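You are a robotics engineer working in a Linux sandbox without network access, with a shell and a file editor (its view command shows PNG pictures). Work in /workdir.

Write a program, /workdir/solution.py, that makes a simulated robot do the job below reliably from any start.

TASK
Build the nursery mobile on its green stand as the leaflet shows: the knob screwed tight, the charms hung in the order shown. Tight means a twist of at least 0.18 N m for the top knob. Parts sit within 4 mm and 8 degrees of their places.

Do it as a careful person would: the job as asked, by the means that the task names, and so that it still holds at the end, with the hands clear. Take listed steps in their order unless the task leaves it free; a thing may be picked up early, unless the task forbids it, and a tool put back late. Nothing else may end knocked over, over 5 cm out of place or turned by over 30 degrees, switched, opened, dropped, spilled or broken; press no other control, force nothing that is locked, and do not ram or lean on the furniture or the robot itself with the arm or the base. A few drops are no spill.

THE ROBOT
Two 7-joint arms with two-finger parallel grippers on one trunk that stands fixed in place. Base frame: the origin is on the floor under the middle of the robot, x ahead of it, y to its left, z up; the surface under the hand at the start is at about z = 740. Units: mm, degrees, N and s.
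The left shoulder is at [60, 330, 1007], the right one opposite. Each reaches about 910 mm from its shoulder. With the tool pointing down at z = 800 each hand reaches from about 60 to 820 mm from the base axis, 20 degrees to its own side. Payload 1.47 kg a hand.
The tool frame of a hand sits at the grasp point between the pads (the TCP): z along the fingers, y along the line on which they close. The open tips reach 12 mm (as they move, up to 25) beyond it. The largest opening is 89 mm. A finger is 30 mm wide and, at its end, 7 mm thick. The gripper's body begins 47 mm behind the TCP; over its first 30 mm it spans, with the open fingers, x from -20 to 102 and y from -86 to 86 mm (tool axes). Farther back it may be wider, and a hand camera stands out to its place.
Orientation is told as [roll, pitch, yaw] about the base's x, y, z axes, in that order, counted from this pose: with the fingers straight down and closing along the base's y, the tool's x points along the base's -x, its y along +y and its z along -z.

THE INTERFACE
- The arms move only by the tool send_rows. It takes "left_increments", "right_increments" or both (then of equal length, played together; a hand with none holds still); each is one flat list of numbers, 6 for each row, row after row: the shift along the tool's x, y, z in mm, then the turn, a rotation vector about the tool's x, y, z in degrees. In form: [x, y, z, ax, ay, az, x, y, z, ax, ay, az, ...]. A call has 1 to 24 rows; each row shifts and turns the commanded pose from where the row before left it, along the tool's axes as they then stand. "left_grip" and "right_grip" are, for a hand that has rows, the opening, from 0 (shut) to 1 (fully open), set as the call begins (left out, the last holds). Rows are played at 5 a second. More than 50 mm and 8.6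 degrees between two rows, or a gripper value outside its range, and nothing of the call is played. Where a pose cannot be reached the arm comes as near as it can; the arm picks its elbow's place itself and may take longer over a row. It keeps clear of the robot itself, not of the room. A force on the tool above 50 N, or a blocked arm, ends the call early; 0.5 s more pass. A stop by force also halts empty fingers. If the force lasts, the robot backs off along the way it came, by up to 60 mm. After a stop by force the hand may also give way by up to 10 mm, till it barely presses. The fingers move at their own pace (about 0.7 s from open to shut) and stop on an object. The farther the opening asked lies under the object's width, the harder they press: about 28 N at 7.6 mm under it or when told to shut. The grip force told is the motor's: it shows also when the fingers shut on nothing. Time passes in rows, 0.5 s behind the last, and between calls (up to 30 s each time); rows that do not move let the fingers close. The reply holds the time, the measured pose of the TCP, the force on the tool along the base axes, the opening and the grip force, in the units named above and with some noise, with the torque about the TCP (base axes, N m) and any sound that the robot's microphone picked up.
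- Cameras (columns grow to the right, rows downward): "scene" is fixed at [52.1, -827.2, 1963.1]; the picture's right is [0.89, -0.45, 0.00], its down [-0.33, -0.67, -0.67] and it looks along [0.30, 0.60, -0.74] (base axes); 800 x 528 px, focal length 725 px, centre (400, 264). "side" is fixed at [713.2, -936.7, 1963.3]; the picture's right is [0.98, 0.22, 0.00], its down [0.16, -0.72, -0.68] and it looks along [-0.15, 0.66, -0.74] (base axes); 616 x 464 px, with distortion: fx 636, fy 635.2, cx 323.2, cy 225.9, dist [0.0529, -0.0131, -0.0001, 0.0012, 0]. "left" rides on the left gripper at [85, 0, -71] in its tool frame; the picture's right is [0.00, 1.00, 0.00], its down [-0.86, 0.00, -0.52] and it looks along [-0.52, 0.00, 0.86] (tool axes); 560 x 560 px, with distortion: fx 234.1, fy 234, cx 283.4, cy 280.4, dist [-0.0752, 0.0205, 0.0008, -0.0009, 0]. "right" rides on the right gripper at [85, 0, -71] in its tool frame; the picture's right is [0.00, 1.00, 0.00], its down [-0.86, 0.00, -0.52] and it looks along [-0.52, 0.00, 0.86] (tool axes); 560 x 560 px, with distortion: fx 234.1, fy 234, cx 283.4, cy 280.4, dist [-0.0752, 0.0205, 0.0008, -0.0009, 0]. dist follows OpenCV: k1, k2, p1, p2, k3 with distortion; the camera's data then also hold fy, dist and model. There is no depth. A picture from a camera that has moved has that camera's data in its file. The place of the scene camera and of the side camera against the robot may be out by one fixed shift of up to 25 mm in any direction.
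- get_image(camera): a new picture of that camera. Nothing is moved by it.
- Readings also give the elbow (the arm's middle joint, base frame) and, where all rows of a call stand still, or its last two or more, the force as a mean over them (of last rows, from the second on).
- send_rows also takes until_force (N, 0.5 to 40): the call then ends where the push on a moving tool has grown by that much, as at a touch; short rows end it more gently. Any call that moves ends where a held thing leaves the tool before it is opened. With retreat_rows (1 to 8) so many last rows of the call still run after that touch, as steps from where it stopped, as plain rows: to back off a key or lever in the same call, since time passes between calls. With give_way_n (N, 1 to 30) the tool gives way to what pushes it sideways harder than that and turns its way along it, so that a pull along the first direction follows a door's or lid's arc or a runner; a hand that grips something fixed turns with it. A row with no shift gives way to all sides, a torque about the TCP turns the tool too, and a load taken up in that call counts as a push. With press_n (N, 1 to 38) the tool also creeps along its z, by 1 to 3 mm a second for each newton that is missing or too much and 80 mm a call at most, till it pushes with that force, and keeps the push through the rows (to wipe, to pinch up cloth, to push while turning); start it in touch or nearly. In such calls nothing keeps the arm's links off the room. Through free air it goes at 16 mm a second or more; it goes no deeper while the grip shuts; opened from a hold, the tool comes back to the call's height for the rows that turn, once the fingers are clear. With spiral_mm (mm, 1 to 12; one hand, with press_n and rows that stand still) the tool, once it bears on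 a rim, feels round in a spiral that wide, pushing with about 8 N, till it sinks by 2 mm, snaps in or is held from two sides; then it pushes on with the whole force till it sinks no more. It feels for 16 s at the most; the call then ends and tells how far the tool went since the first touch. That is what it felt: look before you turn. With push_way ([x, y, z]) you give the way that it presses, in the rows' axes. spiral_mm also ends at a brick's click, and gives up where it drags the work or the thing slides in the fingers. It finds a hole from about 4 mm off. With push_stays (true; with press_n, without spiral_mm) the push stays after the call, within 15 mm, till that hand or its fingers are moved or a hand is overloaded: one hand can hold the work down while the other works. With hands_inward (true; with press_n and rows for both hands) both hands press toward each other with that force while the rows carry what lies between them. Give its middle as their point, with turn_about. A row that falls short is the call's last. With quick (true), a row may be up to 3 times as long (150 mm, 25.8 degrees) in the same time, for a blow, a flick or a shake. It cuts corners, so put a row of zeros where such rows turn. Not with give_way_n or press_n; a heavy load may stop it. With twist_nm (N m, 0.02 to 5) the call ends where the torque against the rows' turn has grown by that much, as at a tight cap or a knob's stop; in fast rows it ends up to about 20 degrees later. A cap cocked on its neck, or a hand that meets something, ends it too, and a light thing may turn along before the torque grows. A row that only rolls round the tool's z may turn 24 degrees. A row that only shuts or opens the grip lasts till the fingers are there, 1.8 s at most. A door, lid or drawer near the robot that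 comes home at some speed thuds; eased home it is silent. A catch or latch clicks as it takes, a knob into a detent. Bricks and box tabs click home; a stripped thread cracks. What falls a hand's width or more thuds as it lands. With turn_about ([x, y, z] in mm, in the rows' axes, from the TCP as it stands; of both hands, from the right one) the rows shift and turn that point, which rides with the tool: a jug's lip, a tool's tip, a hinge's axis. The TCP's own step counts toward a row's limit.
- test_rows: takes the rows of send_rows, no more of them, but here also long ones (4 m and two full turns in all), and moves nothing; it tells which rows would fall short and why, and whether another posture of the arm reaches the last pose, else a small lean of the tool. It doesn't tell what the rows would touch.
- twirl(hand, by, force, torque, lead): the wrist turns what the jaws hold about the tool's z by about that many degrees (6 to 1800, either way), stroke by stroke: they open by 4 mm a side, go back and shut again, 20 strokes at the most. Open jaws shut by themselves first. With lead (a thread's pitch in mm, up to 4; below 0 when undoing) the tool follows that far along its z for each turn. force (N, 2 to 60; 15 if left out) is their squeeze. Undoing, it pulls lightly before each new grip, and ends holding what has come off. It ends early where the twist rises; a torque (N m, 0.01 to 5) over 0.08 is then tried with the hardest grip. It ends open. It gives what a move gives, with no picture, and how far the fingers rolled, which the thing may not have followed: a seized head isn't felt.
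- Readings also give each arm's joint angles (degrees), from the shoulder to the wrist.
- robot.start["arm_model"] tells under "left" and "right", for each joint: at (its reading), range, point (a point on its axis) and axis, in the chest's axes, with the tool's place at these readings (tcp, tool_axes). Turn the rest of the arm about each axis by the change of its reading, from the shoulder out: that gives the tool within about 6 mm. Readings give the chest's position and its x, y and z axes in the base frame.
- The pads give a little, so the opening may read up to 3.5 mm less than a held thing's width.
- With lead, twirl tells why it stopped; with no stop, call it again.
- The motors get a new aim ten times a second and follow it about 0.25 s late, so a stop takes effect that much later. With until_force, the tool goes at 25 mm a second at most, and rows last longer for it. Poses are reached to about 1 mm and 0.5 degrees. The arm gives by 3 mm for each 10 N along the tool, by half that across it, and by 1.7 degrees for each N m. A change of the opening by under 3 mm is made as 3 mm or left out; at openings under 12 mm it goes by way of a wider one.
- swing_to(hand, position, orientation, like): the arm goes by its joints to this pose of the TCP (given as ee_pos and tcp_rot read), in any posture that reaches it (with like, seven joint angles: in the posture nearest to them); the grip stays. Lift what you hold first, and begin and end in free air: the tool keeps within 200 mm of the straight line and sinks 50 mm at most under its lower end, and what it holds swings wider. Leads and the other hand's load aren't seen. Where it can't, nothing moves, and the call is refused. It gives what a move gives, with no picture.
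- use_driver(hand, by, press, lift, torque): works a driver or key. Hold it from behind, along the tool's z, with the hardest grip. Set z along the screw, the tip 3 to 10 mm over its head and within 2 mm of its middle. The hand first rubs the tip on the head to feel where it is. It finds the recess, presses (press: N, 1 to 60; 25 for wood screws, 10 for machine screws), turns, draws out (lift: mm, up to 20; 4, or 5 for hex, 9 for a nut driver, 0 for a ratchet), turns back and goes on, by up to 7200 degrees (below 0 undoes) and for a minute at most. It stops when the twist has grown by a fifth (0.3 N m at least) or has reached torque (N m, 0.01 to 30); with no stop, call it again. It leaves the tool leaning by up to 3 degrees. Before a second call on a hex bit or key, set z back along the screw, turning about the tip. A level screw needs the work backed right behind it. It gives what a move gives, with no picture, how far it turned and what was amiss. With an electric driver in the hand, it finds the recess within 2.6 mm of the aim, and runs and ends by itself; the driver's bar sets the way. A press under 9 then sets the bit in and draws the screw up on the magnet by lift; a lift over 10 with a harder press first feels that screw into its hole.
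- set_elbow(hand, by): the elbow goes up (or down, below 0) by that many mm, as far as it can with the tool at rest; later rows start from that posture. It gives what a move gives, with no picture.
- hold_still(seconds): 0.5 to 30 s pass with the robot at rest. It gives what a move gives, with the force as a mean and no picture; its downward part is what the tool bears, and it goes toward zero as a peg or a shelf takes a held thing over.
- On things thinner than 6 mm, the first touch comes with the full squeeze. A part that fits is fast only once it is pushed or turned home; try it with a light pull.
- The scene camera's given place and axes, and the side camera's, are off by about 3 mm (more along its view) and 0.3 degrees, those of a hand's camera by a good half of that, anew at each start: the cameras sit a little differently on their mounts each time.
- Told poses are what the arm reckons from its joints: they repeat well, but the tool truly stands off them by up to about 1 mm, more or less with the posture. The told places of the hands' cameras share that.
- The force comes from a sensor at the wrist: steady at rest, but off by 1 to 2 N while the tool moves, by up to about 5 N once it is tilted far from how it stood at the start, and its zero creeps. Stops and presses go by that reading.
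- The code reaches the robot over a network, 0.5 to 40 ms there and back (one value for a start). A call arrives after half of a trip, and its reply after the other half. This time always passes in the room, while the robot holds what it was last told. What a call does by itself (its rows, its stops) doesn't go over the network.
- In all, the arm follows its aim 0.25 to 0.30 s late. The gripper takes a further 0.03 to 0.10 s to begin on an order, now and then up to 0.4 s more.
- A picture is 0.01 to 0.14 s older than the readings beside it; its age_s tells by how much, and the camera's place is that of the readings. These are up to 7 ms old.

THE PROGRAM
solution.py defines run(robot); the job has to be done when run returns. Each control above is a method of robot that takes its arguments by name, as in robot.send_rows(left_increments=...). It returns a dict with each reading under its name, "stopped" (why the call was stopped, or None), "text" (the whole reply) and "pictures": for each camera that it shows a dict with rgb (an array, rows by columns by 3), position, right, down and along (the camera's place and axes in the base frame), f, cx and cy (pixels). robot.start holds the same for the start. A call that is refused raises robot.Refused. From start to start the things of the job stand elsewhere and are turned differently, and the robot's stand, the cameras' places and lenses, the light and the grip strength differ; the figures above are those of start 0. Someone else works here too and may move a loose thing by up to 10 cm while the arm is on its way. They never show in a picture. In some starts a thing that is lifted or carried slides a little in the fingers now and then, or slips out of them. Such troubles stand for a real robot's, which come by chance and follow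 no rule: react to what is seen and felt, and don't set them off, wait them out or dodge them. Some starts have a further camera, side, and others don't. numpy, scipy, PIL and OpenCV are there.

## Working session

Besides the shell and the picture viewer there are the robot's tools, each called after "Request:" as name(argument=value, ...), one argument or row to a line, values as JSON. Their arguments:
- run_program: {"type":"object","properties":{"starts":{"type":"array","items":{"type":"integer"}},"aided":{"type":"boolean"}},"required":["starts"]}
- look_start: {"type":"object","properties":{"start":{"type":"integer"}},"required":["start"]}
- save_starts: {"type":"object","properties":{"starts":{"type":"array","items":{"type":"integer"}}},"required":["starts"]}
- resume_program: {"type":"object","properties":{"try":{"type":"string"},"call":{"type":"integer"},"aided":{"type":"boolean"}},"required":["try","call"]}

Start 0 reads:
time_s: 0.0
left_ee_pos: [439.9, 302.7, 1051.5]
left_tcp_rot: [0.0, 0.0, 0.0]
left_contact_force: [0.0, 0.0, 0.0]
left_torque: [0.0, 0.0, 0.0]
left_gripper_width: 88.7
left_finger_force: 0.1
left_joint angles: [68.3, -33.4, -49.4, 121.0, -24.9, 83.0, -152.7]
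left_elbow: [47.9, 468.1, 1270.0]
right_ee_pos: [474.1, -638.4, 1051.3]
right_tcp_rot: [0.0, 0.0, 0.0]
right_contact_force: [0.0, 0.0, 0.0]
right_torque: [0.0, 0.0, 0.0]
right_gripper_width: 88.7
right_finger_force: 0.0
right_joint angles: [-8.3, 8.4, -31.0, 94.3, 4.4, 78.6, 140.2]
right_elbow: [143.1, -368.9, 1289.9]
chest position: [0.1, -0.0, 1006.9]
chest axes: [[1.0, 0.0004, 0.0], [-0.0004, 1.0, 0.0], [0.0, 0.0, 1.0]]
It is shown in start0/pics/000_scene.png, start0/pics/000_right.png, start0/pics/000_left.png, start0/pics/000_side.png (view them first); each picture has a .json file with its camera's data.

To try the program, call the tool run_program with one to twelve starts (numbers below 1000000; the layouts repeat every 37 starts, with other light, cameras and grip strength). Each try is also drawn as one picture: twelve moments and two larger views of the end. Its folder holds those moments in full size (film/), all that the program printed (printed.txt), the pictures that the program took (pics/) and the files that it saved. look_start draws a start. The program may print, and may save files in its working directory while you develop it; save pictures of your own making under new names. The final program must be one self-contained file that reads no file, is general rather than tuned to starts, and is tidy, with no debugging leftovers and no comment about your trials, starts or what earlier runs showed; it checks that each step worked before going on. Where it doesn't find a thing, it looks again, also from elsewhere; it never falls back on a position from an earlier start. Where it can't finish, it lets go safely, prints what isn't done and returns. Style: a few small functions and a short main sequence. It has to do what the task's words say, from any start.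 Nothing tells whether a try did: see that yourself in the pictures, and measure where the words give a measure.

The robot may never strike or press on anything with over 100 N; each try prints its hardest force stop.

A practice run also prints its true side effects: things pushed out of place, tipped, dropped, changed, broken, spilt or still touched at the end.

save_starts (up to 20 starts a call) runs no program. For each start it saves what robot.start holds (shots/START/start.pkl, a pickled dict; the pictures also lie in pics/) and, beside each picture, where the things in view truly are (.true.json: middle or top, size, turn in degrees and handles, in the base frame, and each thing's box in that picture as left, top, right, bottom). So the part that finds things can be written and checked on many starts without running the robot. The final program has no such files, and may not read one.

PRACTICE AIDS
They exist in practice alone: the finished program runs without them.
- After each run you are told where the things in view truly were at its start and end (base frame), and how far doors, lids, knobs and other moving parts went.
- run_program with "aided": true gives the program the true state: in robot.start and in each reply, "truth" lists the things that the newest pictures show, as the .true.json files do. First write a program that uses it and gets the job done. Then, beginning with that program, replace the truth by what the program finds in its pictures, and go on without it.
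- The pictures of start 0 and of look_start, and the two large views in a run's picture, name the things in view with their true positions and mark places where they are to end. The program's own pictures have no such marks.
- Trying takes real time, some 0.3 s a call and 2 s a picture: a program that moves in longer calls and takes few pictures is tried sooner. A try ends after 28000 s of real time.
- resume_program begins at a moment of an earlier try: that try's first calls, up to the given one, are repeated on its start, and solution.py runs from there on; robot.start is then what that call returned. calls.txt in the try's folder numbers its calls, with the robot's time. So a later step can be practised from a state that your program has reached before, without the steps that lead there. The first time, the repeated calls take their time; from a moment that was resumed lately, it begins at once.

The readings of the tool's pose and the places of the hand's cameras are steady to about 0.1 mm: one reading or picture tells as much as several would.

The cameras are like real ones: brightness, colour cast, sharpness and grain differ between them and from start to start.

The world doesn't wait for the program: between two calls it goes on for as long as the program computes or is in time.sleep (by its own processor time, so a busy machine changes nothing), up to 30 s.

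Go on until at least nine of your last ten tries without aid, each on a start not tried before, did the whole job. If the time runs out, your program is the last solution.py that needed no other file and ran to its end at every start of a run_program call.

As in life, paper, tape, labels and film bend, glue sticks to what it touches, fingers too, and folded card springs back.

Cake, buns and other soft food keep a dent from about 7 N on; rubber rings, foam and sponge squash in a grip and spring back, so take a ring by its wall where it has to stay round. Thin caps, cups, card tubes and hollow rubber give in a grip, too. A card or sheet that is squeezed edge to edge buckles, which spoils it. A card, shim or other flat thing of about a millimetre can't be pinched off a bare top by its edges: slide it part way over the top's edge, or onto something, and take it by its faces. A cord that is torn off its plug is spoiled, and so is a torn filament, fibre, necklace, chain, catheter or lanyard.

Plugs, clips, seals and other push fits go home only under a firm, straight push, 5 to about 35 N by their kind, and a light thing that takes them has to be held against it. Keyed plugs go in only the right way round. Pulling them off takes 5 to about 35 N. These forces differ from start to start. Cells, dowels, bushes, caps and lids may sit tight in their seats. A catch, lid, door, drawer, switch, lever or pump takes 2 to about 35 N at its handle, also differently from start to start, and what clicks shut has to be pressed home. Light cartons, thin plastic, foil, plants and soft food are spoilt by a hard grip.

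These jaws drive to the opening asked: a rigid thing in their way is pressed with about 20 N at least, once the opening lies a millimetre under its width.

```bash
cd /workdir; ls -laR . | head -50; for f in start0/pics/*.json; do echo $f; cat $f; echo; done; nproc; free -g; python3 -V
```

```text
.:
total 16
drwxr-xr-x  4 agent agent 4096 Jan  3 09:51 .
drwxr-xr-x 22 root  root  4096 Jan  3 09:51 ..
drwxr-xr-x  2 agent agent 4096 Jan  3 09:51 pics
drwxr-xr-x  3 agent agent 4096 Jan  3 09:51 start0

./pics:
total 8
drwxr-xr-x 2 agent agent 4096 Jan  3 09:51 .
drwxr-xr-x 4 agent agent 4096 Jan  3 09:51 ..

./start0:
total 12
drwxr-xr-x 3 agent agent 4096 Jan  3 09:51 .
drwxr-xr-x 4 agent agent 4096 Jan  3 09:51 ..
drwxr-xr-x 2 agent agent 4096 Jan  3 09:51 pics

./start0/pics:
total 1712
drwxr-xr-x 2 agent agent   4096 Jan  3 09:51 .
drwxr-xr-x 3 agent agent   4096 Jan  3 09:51 ..
-rw-r--r-- 1 agent agent    272 Jan  1  1970 000_left.json
-rw-r--r-- 1 agent agent 412887 Jan  1  1970 000_left.png
-rw-r--r-- 1 agent agent    271 Jan  1  1970 000_right.json
-rw-r--r-- 1 agent agent 427011 Jan  1  1970 000_right.png
-rw-r--r-- 1 agent agent    194 Jan  1  1970 000_scene.json
-rw-r--r-- 1 agent agent 545416 Jan  1  1970 000_scene.png
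-rw-r--r-- 1 agent agent    275 Jan  1  1970 000_side.json
-rw-r--r-- 1 agent agent 333187 Jan  1  1970 000_side.png
start0/pics/000_left.json
{"position": [355.1, 302.8, 1122.5], "right": [-0.001, 1.0, -0.0005], "down": [0.8559, 0.0011, 0.5172], "along": [0.5172, 0.0001, -0.8559], "f": 234.1, "cx": 283.4, "cy": 280.4, "fy": 234.0, "dist": [-0.0752, 0.0205, 0.0008, -0.0009, 0], "model": "radial", "age_s": 0.028}
start0/pics/000_right.json
{"position": [388.8, -638.1, 1122.5], "right": [0.0004, 1.0, -0.0001], "down": [0.856, -0.0002, 0.517], "along": [0.517, -0.0004, -0.856], "f": 234.1, "cx": 283.4, "cy": 280.4, "fy": 234.0, "dist": [-0.0752, 0.0205, 0.0008, -0.0009, 0], "model": "radial", "age_s": 0.039}
start0/pics/000_scene.json
{"position": [52.1, -827.2, 1963.1], "right": [0.8945, -0.447, 0.0], "down": [-0.3327, -0.6658, -0.6678], "along": [0.2985, 0.5974, -0.7443], "f": 725.3, "cx": 400.0, "cy": 264.0, "age_s": 0.02}
start0/pics/000_side.json
{"position": [713.2, -936.7, 1963.3], "right": [0.9762, 0.2168, 0.0], "down": [0.1596, -0.7188, -0.6767], "along": [-0.1467, 0.6606, -0.7363], "f": 636.0, "cx": 323.2, "cy": 225.9, "fy": 635.2, "dist": [0.0529, -0.0131, -0.0001, 0.0012, 0], "model": "radial", "age_s": 0.041}
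2
               total        used        free      shared  buff/cache   available
Mem:               3           0           3           0           0           3
Swap:              0           0           0
Python 3.13.15
```

View /workdir/start0/pics/000_scene.png

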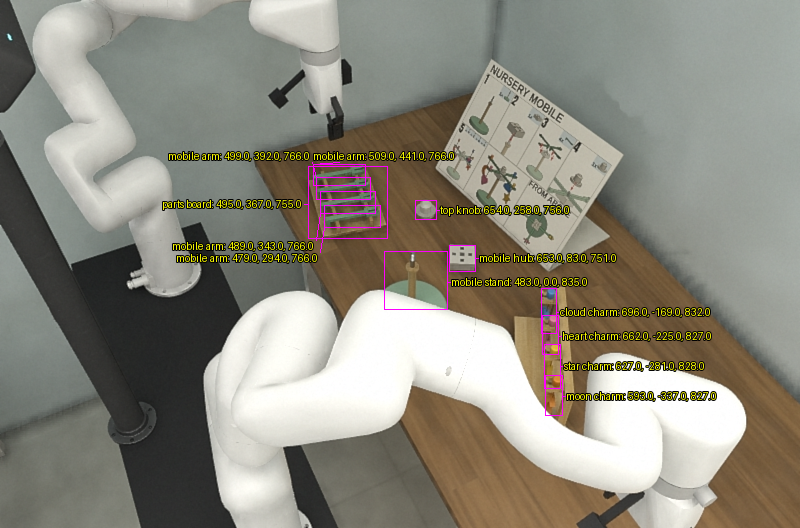

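View /workdir/start0/pics/000_right.png

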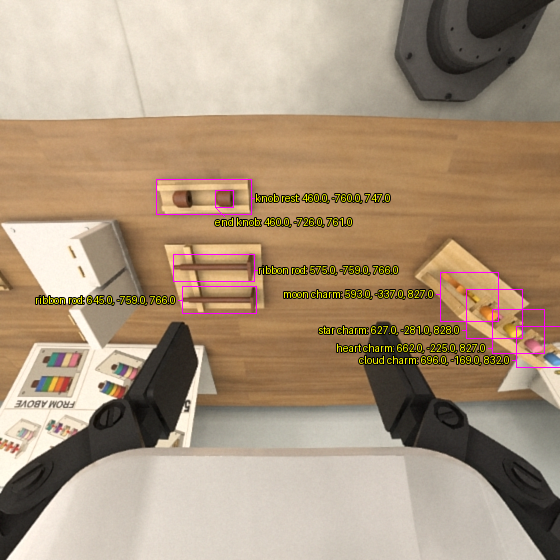

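View /workdir/start0/pics/000_left.png

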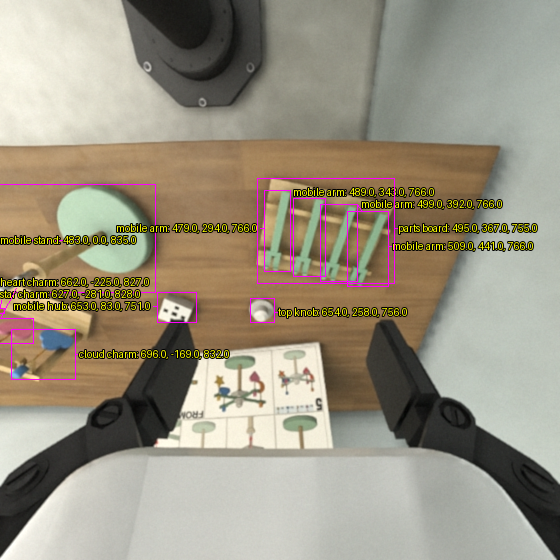

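View /workdir/start0/pics/000_side.png

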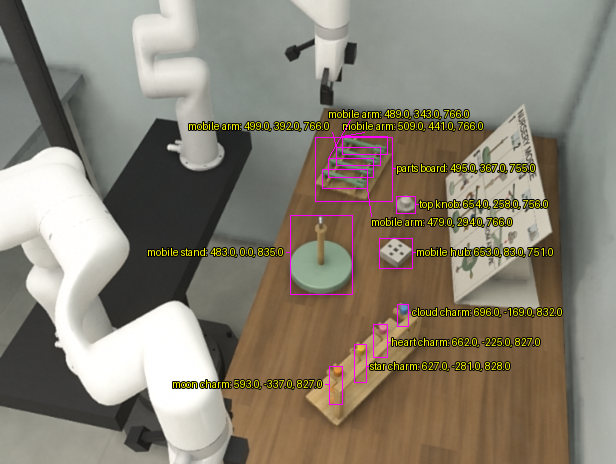

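Request:
save_starts(
  starts=[0,1,2,3,4,5,6,7,8,9,10,11,12,13,14,15,16,17,18,19],
)

```text
shots/0: start.pkl, pics/000_scene.true.json, pics/000_right.true.json, pics/000_left.true.json, pics/000_side.true.json
shots/1: start.pkl, pics/000_scene.true.json, pics/000_right.true.json, pics/000_left.true.json, pics/000_side.true.json
shots/2: start.pkl, pics/000_scene.true.json, pics/000_right.true.json, pics/000_left.true.json, pics/000_side.true.json
shots/3: start.pkl, pics/000_scene.true.json, pics/000_right.true.json, pics/000_left.true.json, pics/000_side.true.json
shots/4: start.pkl, pics/000_scene.true.json, pics/000_right.true.json, pics/000_left.true.json, pics/000_side.true.json
shots/5: start.pkl, pics/000_scene.true.json, pics/000_right.true.json, pics/000_left.true.json, pics/000_side.true.json
shots/6: start.pkl, pics/000_scene.true.json, pics/000_right.true.json, pics/000_left.true.json, pics/000_side.true.json
shots/7: start.pkl, pics/000_scene.true.json, pics/000_right.true.json, pics/000_left.true.json, pics/000_side.true.json
shots/8: start.pkl, pics/000_scene.true.json, pics/000_right.true.json, pics/000_left.true.json, pics/000_side.true.json
shots/9: start.pkl, pics/000_scene.true.json, pics/000_right.true.json, pics/000_left.true.json, pics/000_side.true.json
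shots/10: start.pkl, pics/000_scene.true.json, pics/000_right.true.json, pics/000_left.true.json, pics/000_side.true.json
shots/11: start.pkl, pics/000_scene.true.json, pics/000_right.true.json, pics/000_left.true.json, pics/000_side.true.json
shots/12: start.pkl, pics/000_scene.true.json, pics/000_right.true.json, pics/000_left.true.json, pics/000_side.true.json
shots/13: start.pkl, pics/000_scene.true.json, pics/000_right.true.json, pics/000_left.true.json, pics/000_side.true.json
shots/14: start.pkl, pics/000_scene.true.json, pics/000_right.true.json, pics/000_left.true.json, pics/000_side.true.json
shots/15: start.pkl, pics/000_scene.true.json, pics/000_right.true.json, pics/000_left.true.json, pics/000_side.true.json
shots/16: start.pkl, pics/000_scene.true.json, pics/000_right.true.json, pics/000_left.true.json, pics/000_side.true.json
shots/17: start.pkl, pics/000_scene.true.json, pics/000_right.true.json, pics/000_left.true.json, pics/000_side.true.json
shots/18: start.pkl, pics/000_scene.true.json, pics/000_right.true.json, pics/000_left.true.json, pics/000_side.true.json
shots/19: start.pkl, pics/000_scene.true.json, pics/000_right.true.json, pics/000_left.true.json, pics/000_side.true.json
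```

Request:
save_starts(
  starts=[20,21,22,23,24,25,26,27,28,29,30,31,32,33,34,35,36],
)

```text
shots/20: start.pkl, pics/000_scene.true.json, pics/000_right.true.json, pics/000_left.true.json, pics/000_side.true.json
shots/21: start.pkl, pics/000_scene.true.json, pics/000_right.true.json, pics/000_left.true.json, pics/000_side.true.json
shots/22: start.pkl, pics/000_scene.true.json, pics/000_right.true.json, pics/000_left.true.json, pics/000_side.true.json
shots/23: start.pkl, pics/000_scene.true.json, pics/000_right.true.json, pics/000_left.true.json, pics/000_side.true.json
shots/24: start.pkl, pics/000_scene.true.json, pics/000_right.true.json, pics/000_left.true.json, pics/000_side.true.json
shots/25: start.pkl, pics/000_scene.true.json, pics/000_right.true.json, pics/000_left.true.json, pics/000_side.true.json
shots/26: start.pkl, pics/000_scene.true.json, pics/000_right.true.json, pics/000_left.true.json, pics/000_side.true.json
shots/27: start.pkl, pics/000_scene.true.json, pics/000_right.true.json, pics/000_left.true.json, pics/000_side.true.json
shots/28: start.pkl, pics/000_scene.true.json, pics/000_right.true.json, pics/000_left.true.json, pics/000_side.true.json
shots/29: start.pkl, pics/000_scene.true.json, pics/000_right.true.json, pics/000_left.true.json, pics/000_side.true.json
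shots/30: start.pkl, pics/000_scene.true.json, pics/000_right.true.json, pics/000_left.true.json, pics/000_side.true.json
shots/31: start.pkl, pics/000_scene.true.json, pics/000_right.true.json, pics/000_left.true.json, pics/000_side.true.json
shots/32: start.pkl, pics/000_scene.true.json, pics/000_right.true.json, pics/000_left.true.json, pics/000_side.true.json
shots/33: start.pkl, pics/000_scene.true.json, pics/000_right.true.json, pics/000_left.true.json, pics/000_side.true.json
shots/34: start.pkl, pics/000_scene.true.json, pics/000_right.true.json, pics/000_left.true.json, pics/000_side.true.json
shots/35: start.pkl, pics/000_scene.true.json, pics/000_right.true.json, pics/000_left.true.json, pics/000_side.true.json
shots/36: start.pkl, pics/000_scene.true.json, pics/000_right.true.json, pics/000_left.true.json, pics/000_side.true.json
```

```bash
cd /workdir; ls -R shots/0; for c in scene left right; do cat shots/0/pics/000_$c.true.json; echo; done; python3 -c "
import pickle
s=pickle.load(open('shots/0/start.pkl','rb'))
for k,v in s.items():
    if k=='pictures':
        for c,p in v.items():
            print(c,{a:(b.shape if hasattr(b,'shape') and b.ndim==3 else b) for a,b in p.items()})
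    else: print(k,repr(v))
"
```

```text
shots/0:
pics
start.pkl

shots/0/pics:
000_left.json
000_left.png
000_left.true.json
000_right.json
000_right.png
000_right.true.json
000_scene.json
000_scene.png
000_scene.true.json
000_side.json
000_side.png
000_side.true.json
{"time_s": 0.0, "things": [{"name": "mobile stand", "centre": [483.0, 0.0, 835.0], "size": [150.0, 150.0, 189.0], "yaw": 163.0, "tilt": 0, "foot_top_z": [740.0, 929.0], "box": [384, 251, 447, 309]}, {"name": "mobile hub", "centre": [653.0, 83.0, 751.0], "size": [56.0, 56.0, 22.0], "yaw": 61.0, "tilt": 0, "foot_top_z": [740.0, 762.0], "box": [449, 245, 475, 271]}, {"name": "mobile arm", "centre": [509.0, 441.0, 766.0], "size": [127.0, 24.0, 29.0], "yaw": -12.0, "tilt": 0, "foot_top_z": [752.0, 781.0], "box": [313, 164, 365, 185]}, {"name": "mobile arm", "centre": [499.0, 392.0, 766.0], "size": [127.0, 24.0, 29.0], "yaw": -12.0, "tilt": 0, "foot_top_z": [752.0, 781.0], "box": [316, 177, 370, 199]}, {"name": "mobile arm", "centre": [489.0, 343.0, 766.0], "size": [127.0, 24.0, 29.0], "yaw": -12.0, "tilt": 0, "foot_top_z": [752.0, 781.0], "box": [320, 191, 375, 213]}, {"name": "mobile arm", "centre": [479.0, 294.0, 766.0], "size": [127.0, 24.0, 29.0], "yaw": -12.0, "tilt": 0, "foot_top_z": [752.0, 781.0], "box": [324, 205, 380, 227]}, {"name": "star charm", "centre": [627.0, -281.0, 828.0], "size": [55.0, 16.0, 109.0], "yaw": -121.0, "tilt": 0, "foot_top_z": [774.0, 883.0], "box": [544, 344, 560, 388]}, {"name": "cloud charm", "centre": [696.0, -169.0, 832.0], "size": [60.0, 16.0, 102.0], "yaw": -121.0, "tilt": 0, "foot_top_z": [781.0, 883.0], "box": [541, 288, 556, 333]}, {"name": "moon charm", "centre": [593.0, -337.0, 827.0], "size": [39.0, 16.0, 112.0], "yaw": -121.0, "tilt": 0, "foot_top_z": [771.0, 883.0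], "box": [545, 375, 562, 415]}, {"name": "heart charm", "centre": [662.0, -225.0, 827.0], "size": [52.0, 16.0, 111.0], "yaw": -121.0, "tilt": 0, "foot_top_z": [772.0, 883.0], "box": [542, 315, 558, 354]}, {"name": "top knob", "centre": [654.0, 258.0, 756.0], "size": [50.0, 50.0, 31.0], "yaw": 136.0, "tilt": 0, "foot_top_z": [740.0, 771.0], "box": [415, 200, 436, 219]}, {"name": "end knob", "centre": [460.0, -726.0, 761.0], "size": [26.0, 26.0, 22.0], "yaw": 28.0, "tilt": 90, "foot_top_z": [748.0, 773.0]}, {"name": "parts board", "centre": [495.0, 367.0, 755.0], "size": [200.0, 150.0, 30.0], "yaw": -102.0, "tilt": 0, "foot_top_z": [740.0, 770.0], "box": [308, 166, 387, 238]}, {"name": "ribbon rod", "centre": [575.0, -759.0, 766.0], "size": [36.0, 36.0, 139.0], "yaw": 90.0, "tilt": 90, "foot_top_z": [748.0, 784.0]}, {"name": "knob rest", "centre": [460.0, -760.0, 747.0], "size": [140.0, 52.0, 14.0], "yaw": -90.0, "tilt": 0, "foot_top_z": [740.0, 754.0]}, {"name": "ribbon rod", "centre": [645.0, -759.0, 766.0], "size": [36.0, 36.0, 139.0], "yaw": 90.0, "tilt": 90, "foot_top_z": [748.0, 784.0]}]}
{"time_s": 0.0, "things": [{"name": "mobile stand", "centre": [483.0, 0.0, 835.0], "size": [150.0, 150.0, 189.0], "yaw": 163.0, "tilt": 0, "foot_top_z": [740.0, 929.0], "box": [-1, 184, 155, 292]}, {"name": "mobile hub", "centre": [653.0, 83.0, 751.0], "size": [56.0, 56.0, 22.0], "yaw": 61.0, "tilt": 0, "foot_top_z": [740.0, 762.0], "box": [157, 292, 196, 322]}, {"name": "mobile arm", "centre": [509.0, 441.0, 766.0], "size": [127.0, 24.0, 29.0], "yaw": -12.0, "tilt": 0, "foot_top_z": [752.0, 781.0], "box": [347, 211, 388, 286]}, {"name": "mobile arm", "centre": [499.0, 392.0, 766.0], "size": [127.0, 24.0, 29.0], "yaw": -12.0, "tilt": 0, "foot_top_z": [752.0, 781.0], "box": [320, 204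, 357, 281]}, {"name": "mobile arm", "centre": [489.0, 343.0, 766.0], "size": [127.0, 24.0, 29.0], "yaw": -12.0, "tilt": 0, "foot_top_z": [752.0, 781.0], "box": [293, 198, 325, 276]}, {"name": "mobile arm", "centre": [479.0, 294.0, 766.0], "size": [127.0, 24.0, 29.0], "yaw": -12.0, "tilt": 0, "foot_top_z": [752.0, 781.0], "box": [264, 190, 290, 271]}, {"name": "star charm", "centre": [627.0, -281.0, 828.0], "size": [55.0, 16.0, 109.0], "yaw": -121.0, "tilt": 0, "foot_top_z": [774.0, 883.0], "box": [-1, 308, 4, 313]}, {"name": "cloud charm", "centre": [696.0, -169.0, 832.0], "size": [60.0, 16.0, 102.0], "yaw": -121.0, "tilt": 0, "foot_top_z": [781.0, 883.0], "box": [11, 329, 75, 379]}, {"name": "moon charm", "centre": [593.0, -337.0, 827.0], "size": [39.0, 16.0, 112.0], "yaw": -121.0, "tilt": 0, "foot_top_z": [771.0, 883.0]}, {"name": "heart charm", "centre": [662.0, -225.0, 827.0], "size": [52.0, 16.0, 111.0], "yaw": -121.0, "tilt": 0, "foot_top_z": [772.0, 883.0], "box": [-1, 318, 33, 343]}, {"name": "top knob", "centre": [654.0, 258.0, 756.0], "size": [50.0, 50.0, 31.0], "yaw": 136.0, "tilt": 0, "foot_top_z": [740.0, 771.0], "box": [250, 298, 274, 322]}, {"name": "end knob", "centre": [460.0, -726.0, 761.0], "size": [26.0, 26.0, 22.0], "yaw": 28.0, "tilt": 90, "foot_top_z": [748.0, 773.0]}, {"name": "parts board", "centre": [495.0, 367.0, 755.0], "size": [200.0, 150.0, 30.0], "yaw": -102.0, "tilt": 0, "foot_top_z": [740.0, 770.0], "box": [257, 178, 394, 283]}, {"name": "ribbon rod", "centre": [575.0, -759.0, 766.0], "size": [36.0, 36.0, 139.0], "yaw": 90.0, "tilt": 90, "foot_top_z": [748.0, 784.0]}, {"name": "knob rest", "centre": [460.0, -760.0, 747.0], "size": [140.0, 52.0, 14.0], "yaw": -90.0, "tilt": 0, "foot_top_z": [740.0, 754.0]}, {"name": "ribbon rod", "centre":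 [645.0, -759.0, 766.0], "size": [36.0, 36.0, 139.0], "yaw": 90.0, "tilt": 90, "foot_top_z": [748.0, 784.0]}]}
{"time_s": 0.0, "things": [{"name": "mobile stand", "centre": [483.0, 0.0, 835.0], "size": [150.0, 150.0, 189.0], "yaw": 163.0, "tilt": 0, "foot_top_z": [740.0, 929.0]}, {"name": "mobile hub", "centre": [653.0, 83.0, 751.0], "size": [56.0, 56.0, 22.0], "yaw": 61.0, "tilt": 0, "foot_top_z": [740.0, 762.0]}, {"name": "mobile arm", "centre": [509.0, 441.0, 766.0], "size": [127.0, 24.0, 29.0], "yaw": -12.0, "tilt": 0, "foot_top_z": [752.0, 781.0]}, {"name": "mobile arm", "centre": [499.0, 392.0, 766.0], "size": [127.0, 24.0, 29.0], "yaw": -12.0, "tilt": 0, "foot_top_z": [752.0, 781.0]}, {"name": "mobile arm", "centre": [489.0, 343.0, 766.0], "size": [127.0, 24.0, 29.0], "yaw": -12.0, "tilt": 0, "foot_top_z": [752.0, 781.0]}, {"name": "mobile arm", "centre": [479.0, 294.0, 766.0], "size": [127.0, 24.0, 29.0], "yaw": -12.0, "tilt": 0, "foot_top_z": [752.0, 781.0]}, {"name": "star charm", "centre": [627.0, -281.0, 828.0], "size": [55.0, 16.0, 109.0], "yaw": -121.0, "tilt": 0, "foot_top_z": [774.0, 883.0], "box": [466, 289, 522, 338]}, {"name": "cloud charm", "centre": [696.0, -169.0, 832.0], "size": [60.0, 16.0, 102.0], "yaw": -121.0, "tilt": 0, "foot_top_z": [781.0, 883.0], "box": [516, 326, 563, 367]}, {"name": "moon charm", "centre": [593.0, -337.0, 827.0], "size": [39.0, 16.0, 112.0], "yaw": -121.0, "tilt": 0, "foot_top_z": [771.0, 883.0], "box": [440, 272, 498, 321]}, {"name": "heart charm", "centre": [662.0, -225.0, 827.0], "size": [52.0, 16.0, 111.0], "yaw": -121.0, "tilt": 0, "foot_top_z": [772.0, 883.0], "box": [492, 309, 544, 353]}, {"name": "top knob", "centre": [654.0, 258.0, 756.0], "size": [50.0, 50.0, 31.0], "yaw": 136.0, "tilt": 0, "foot_top_z": [740.0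, 771.0]}, {"name": "end knob", "centre": [460.0, -726.0, 761.0], "size": [26.0, 26.0, 22.0], "yaw": 28.0, "tilt": 90, "foot_top_z": [748.0, 773.0], "box": [215, 190, 233, 207]}, {"name": "parts board", "centre": [495.0, 367.0, 755.0], "size": [200.0, 150.0, 30.0], "yaw": -102.0, "tilt": 0, "foot_top_z": [740.0, 770.0]}, {"name": "ribbon rod", "centre": [575.0, -759.0, 766.0], "size": [36.0, 36.0, 139.0], "yaw": 90.0, "tilt": 90, "foot_top_z": [748.0, 784.0], "box": [173, 254, 254, 281]}, {"name": "knob rest", "centre": [460.0, -760.0, 747.0], "size": [140.0, 52.0, 14.0], "yaw": -90.0, "tilt": 0, "foot_top_z": [740.0, 754.0], "box": [156, 179, 251, 214]}, {"name": "ribbon rod", "centre": [645.0, -759.0, 766.0], "size": [36.0, 36.0, 139.0], "yaw": 90.0, "tilt": 90, "foot_top_z": [748.0, 784.0], "box": [182, 286, 256, 313]}]}
stopped None
text 'time_s: 0.0\nleft_ee_pos: [439.9, 302.7, 1051.5]\nleft_tcp_rot: [0.0, 0.0, 0.0]\nleft_contact_force: [0.0, 0.0, 0.0]\nleft_torque: [0.0, 0.0, 0.0]\nleft_gripper_width: 88.7\nleft_finger_force: 0.1\nleft_joint angles: [68.3, -33.4, -49.4, 121.0, -24.9, 83.0, -152.7]\nleft_elbow: [47.9, 468.1, 1270.0]\nright_ee_pos: [474.1, -638.4, 1051.3]\nright_tcp_rot: [0.0, 0.0, 0.0]\nright_contact_force: [0.0, 0.0, 0.0]\nright_torque: [0.0, 0.0, 0.0]\nright_gripper_width: 88.7\nright_finger_force: 0.0\nright_joint angles: [-8.3, 8.4, -31.0, 94.3, 4.4, 78.6, 140.2]\nright_elbow: [143.1, -368.9, 1289.9]\nchest position: [0.1, -0.0, 1006.9]\nchest axes: [[1.0, 0.0004, 0.0], [-0.0004, 1.0, 0.0], [0.0, 0.0, 1.0]]'
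time_s 0.0
left_ee_pos [439.9, 302.7, 1051.5]
left_tcp_rot [0.0, 0.0, 0.0]
left_contact_force [0.0, 0.0, 0.0]
left_torque [0.0, 0.0, 0.0]
left_gripper_width 88.7
left_finger_force 0.1
left_joint angles [68.3, -33.4, -49.4, 121.0, -24.9, 83.0, -152.7]
left_elbow [47.9, 468.1, 1270.0]
right_ee_pos [474.1, -638.4, 1051.3]
right_tcp_rot [0.0, 0.0, 0.0]
right_contact_force [0.0, 0.0, 0.0]
right_torque [0.0, 0.0, 0.0]
right_gripper_width 88.7
right_finger_force 0.0
right_joint angles [-8.3, 8.4, -31.0, 94.3, 4.4, 78.6, 140.2]
right_elbow [143.1, -368.9, 1289.9]
chest position [0.1, -0.0, 1006.9]
chest axes [[1.0, 0.0004, 0.0], [-0.0004, 1.0, 0.0], [0.0, 0.0, 1.0]]
scene {'position': array([  52.1, -827.2, 1963.1]), 'right': array([ 0.8945, -0.447 ,  0.    ]), 'down': array([-0.3327, -0.6658, -0.6678]), 'along': array([ 0.2985,  0.5974, -0.7443]), 'f': 725.3, 'cx': 400.0, 'cy': 264.0, 'age_s': 0.02, 'rgb': (528, 800, 3)}
right {'position': array([ 388.8, -638.1, 1122.5]), 'right': array([ 4.e-04,  1.e+00, -1.e-04]), 'down': array([ 8.56e-01, -2.00e-04,  5.17e-01]), 'along': array([ 5.17e-01, -4.00e-04, -8.56e-01]), 'f': 234.1, 'cx': 283.4, 'cy': 280.4, 'fy': 234.0, 'dist': array([-0.0752,  0.0205,  0.0008, -0.0009,  0.    ]), 'model': 'radial', 'age_s': 0.039, 'rgb': (560, 560, 3)}
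left {'position': array([ 355.1,  302.8, 1122.5]), 'right': array([-1.e-03,  1.e+00, -5.e-04]), 'down': array([0.8559, 0.0011, 0.5172]), 'along': array([ 5.172e-01,  1.000e-04, -8.559e-01]), 'f': 234.1, 'cx': 283.4, 'cy': 280.4, 'fy': 234.0, 'dist': array([-0.0752,  0.0205,  0.0008, -0.0009,  0.    ]), 'model': 'radial', 'age_s': 0.028, 'rgb': (560, 560, 3)}
side {'position': array([ 713.2, -936.7, 1963.3]), 'right': array([0.9762, 0.2168, 0.    ]), 'down': array([ 0.1596, -0.7188, -0.6767]), 'along': array([-0.1467,  0.6606, -0.7363]), 'f': 636.0, 'cx': 323.2, 'cy': 225.9, 'fy': 635.2, 'dist': array([ 0.0529, -0.0131, -0.0001,  0.0012,  0.    ]), 'model': 'radial', 'age_s': 0.041, 'rgb': (464, 616, 3)}
arm_model {'left': {'at': [68.26, -33.4, -49.37, 120.96, -24.9, 82.99, -152.69], 'range': [[-175.0, 175.0], [-116.0, 118.0], [-175.0, 175.0], [-3.0, 181.0], [-175.0, 175.0], [-95.0, 178.0], [-175.0, 175.0]], 'point': [[60.0, 330.0, 0.0], [60.0, 330.0, 0.0], [0.3, 479.8, 244.6], [47.8, 468.1, 263.4], [372.5, 337.3, 291.4], [372.5, 337.3, 291.4], [440.1, 302.4, 194.3]], 'axis': [[0.0, 0.0, -1.0], [0.9289, 0.3704, 0.0], [0.2039, -0.5113, -0.8349], [0.3702, 0.8297, -0.4177], [-0.8821, 0.455, 0.1222], [0.4585, 0.8887, 0.0002], [0.0001, -0.0003, 1.0]], 'slides': [False, False, False, False, False, False, False], 'tcp': [440.1, 302.5, 44.5], 'tool_axes': [[-1.0, -0.0003, 0.0001], [-0.0003, 1.0, 0.0003], [-0.0001, 0.0003, -1.0]]}, 'right': {'at': [-8.27, 8.38, -31.04, 94.3, 4.42, 78.57, 140.15], 'range': [[-175.0, 175.0], [-116.0, 118.0], [-175.0, 175.0], [-3.0, 181.0], [-175.0, 175.0], [-95.0, 178.0], [-175.0, 175.0]], 'point': [[60.0, -330.0, 0.0], [60.0, -330.0, 0.0], [102.3, -336.1, 289.9], [142.4, -369.3, 283.3], [415.5, -590.0, 291.0], [415.5, -590.0, 291.0], [473.8, -638.7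, 193.9]], 'axis': [[0.0, 0.0, 1.0], [0.1438, 0.9896, 0.0], [0.1443, -0.021, 0.9893], [0.628, 0.7746, -0.0752], [0.7517, -0.6288, -0.1988], [0.6417, 0.767, 0.0003], [-0.0003, 0.0007, -1.0]], 'slides': [False, False, False, False, False, False, False], 'tcp': [473.7, -638.6, 44.1], 'tool_axes': [[-1.0, 0.0012, 0.0003], [0.0012, 1.0, 0.0007], [-0.0003, 0.0007, -1.0]]}}
```

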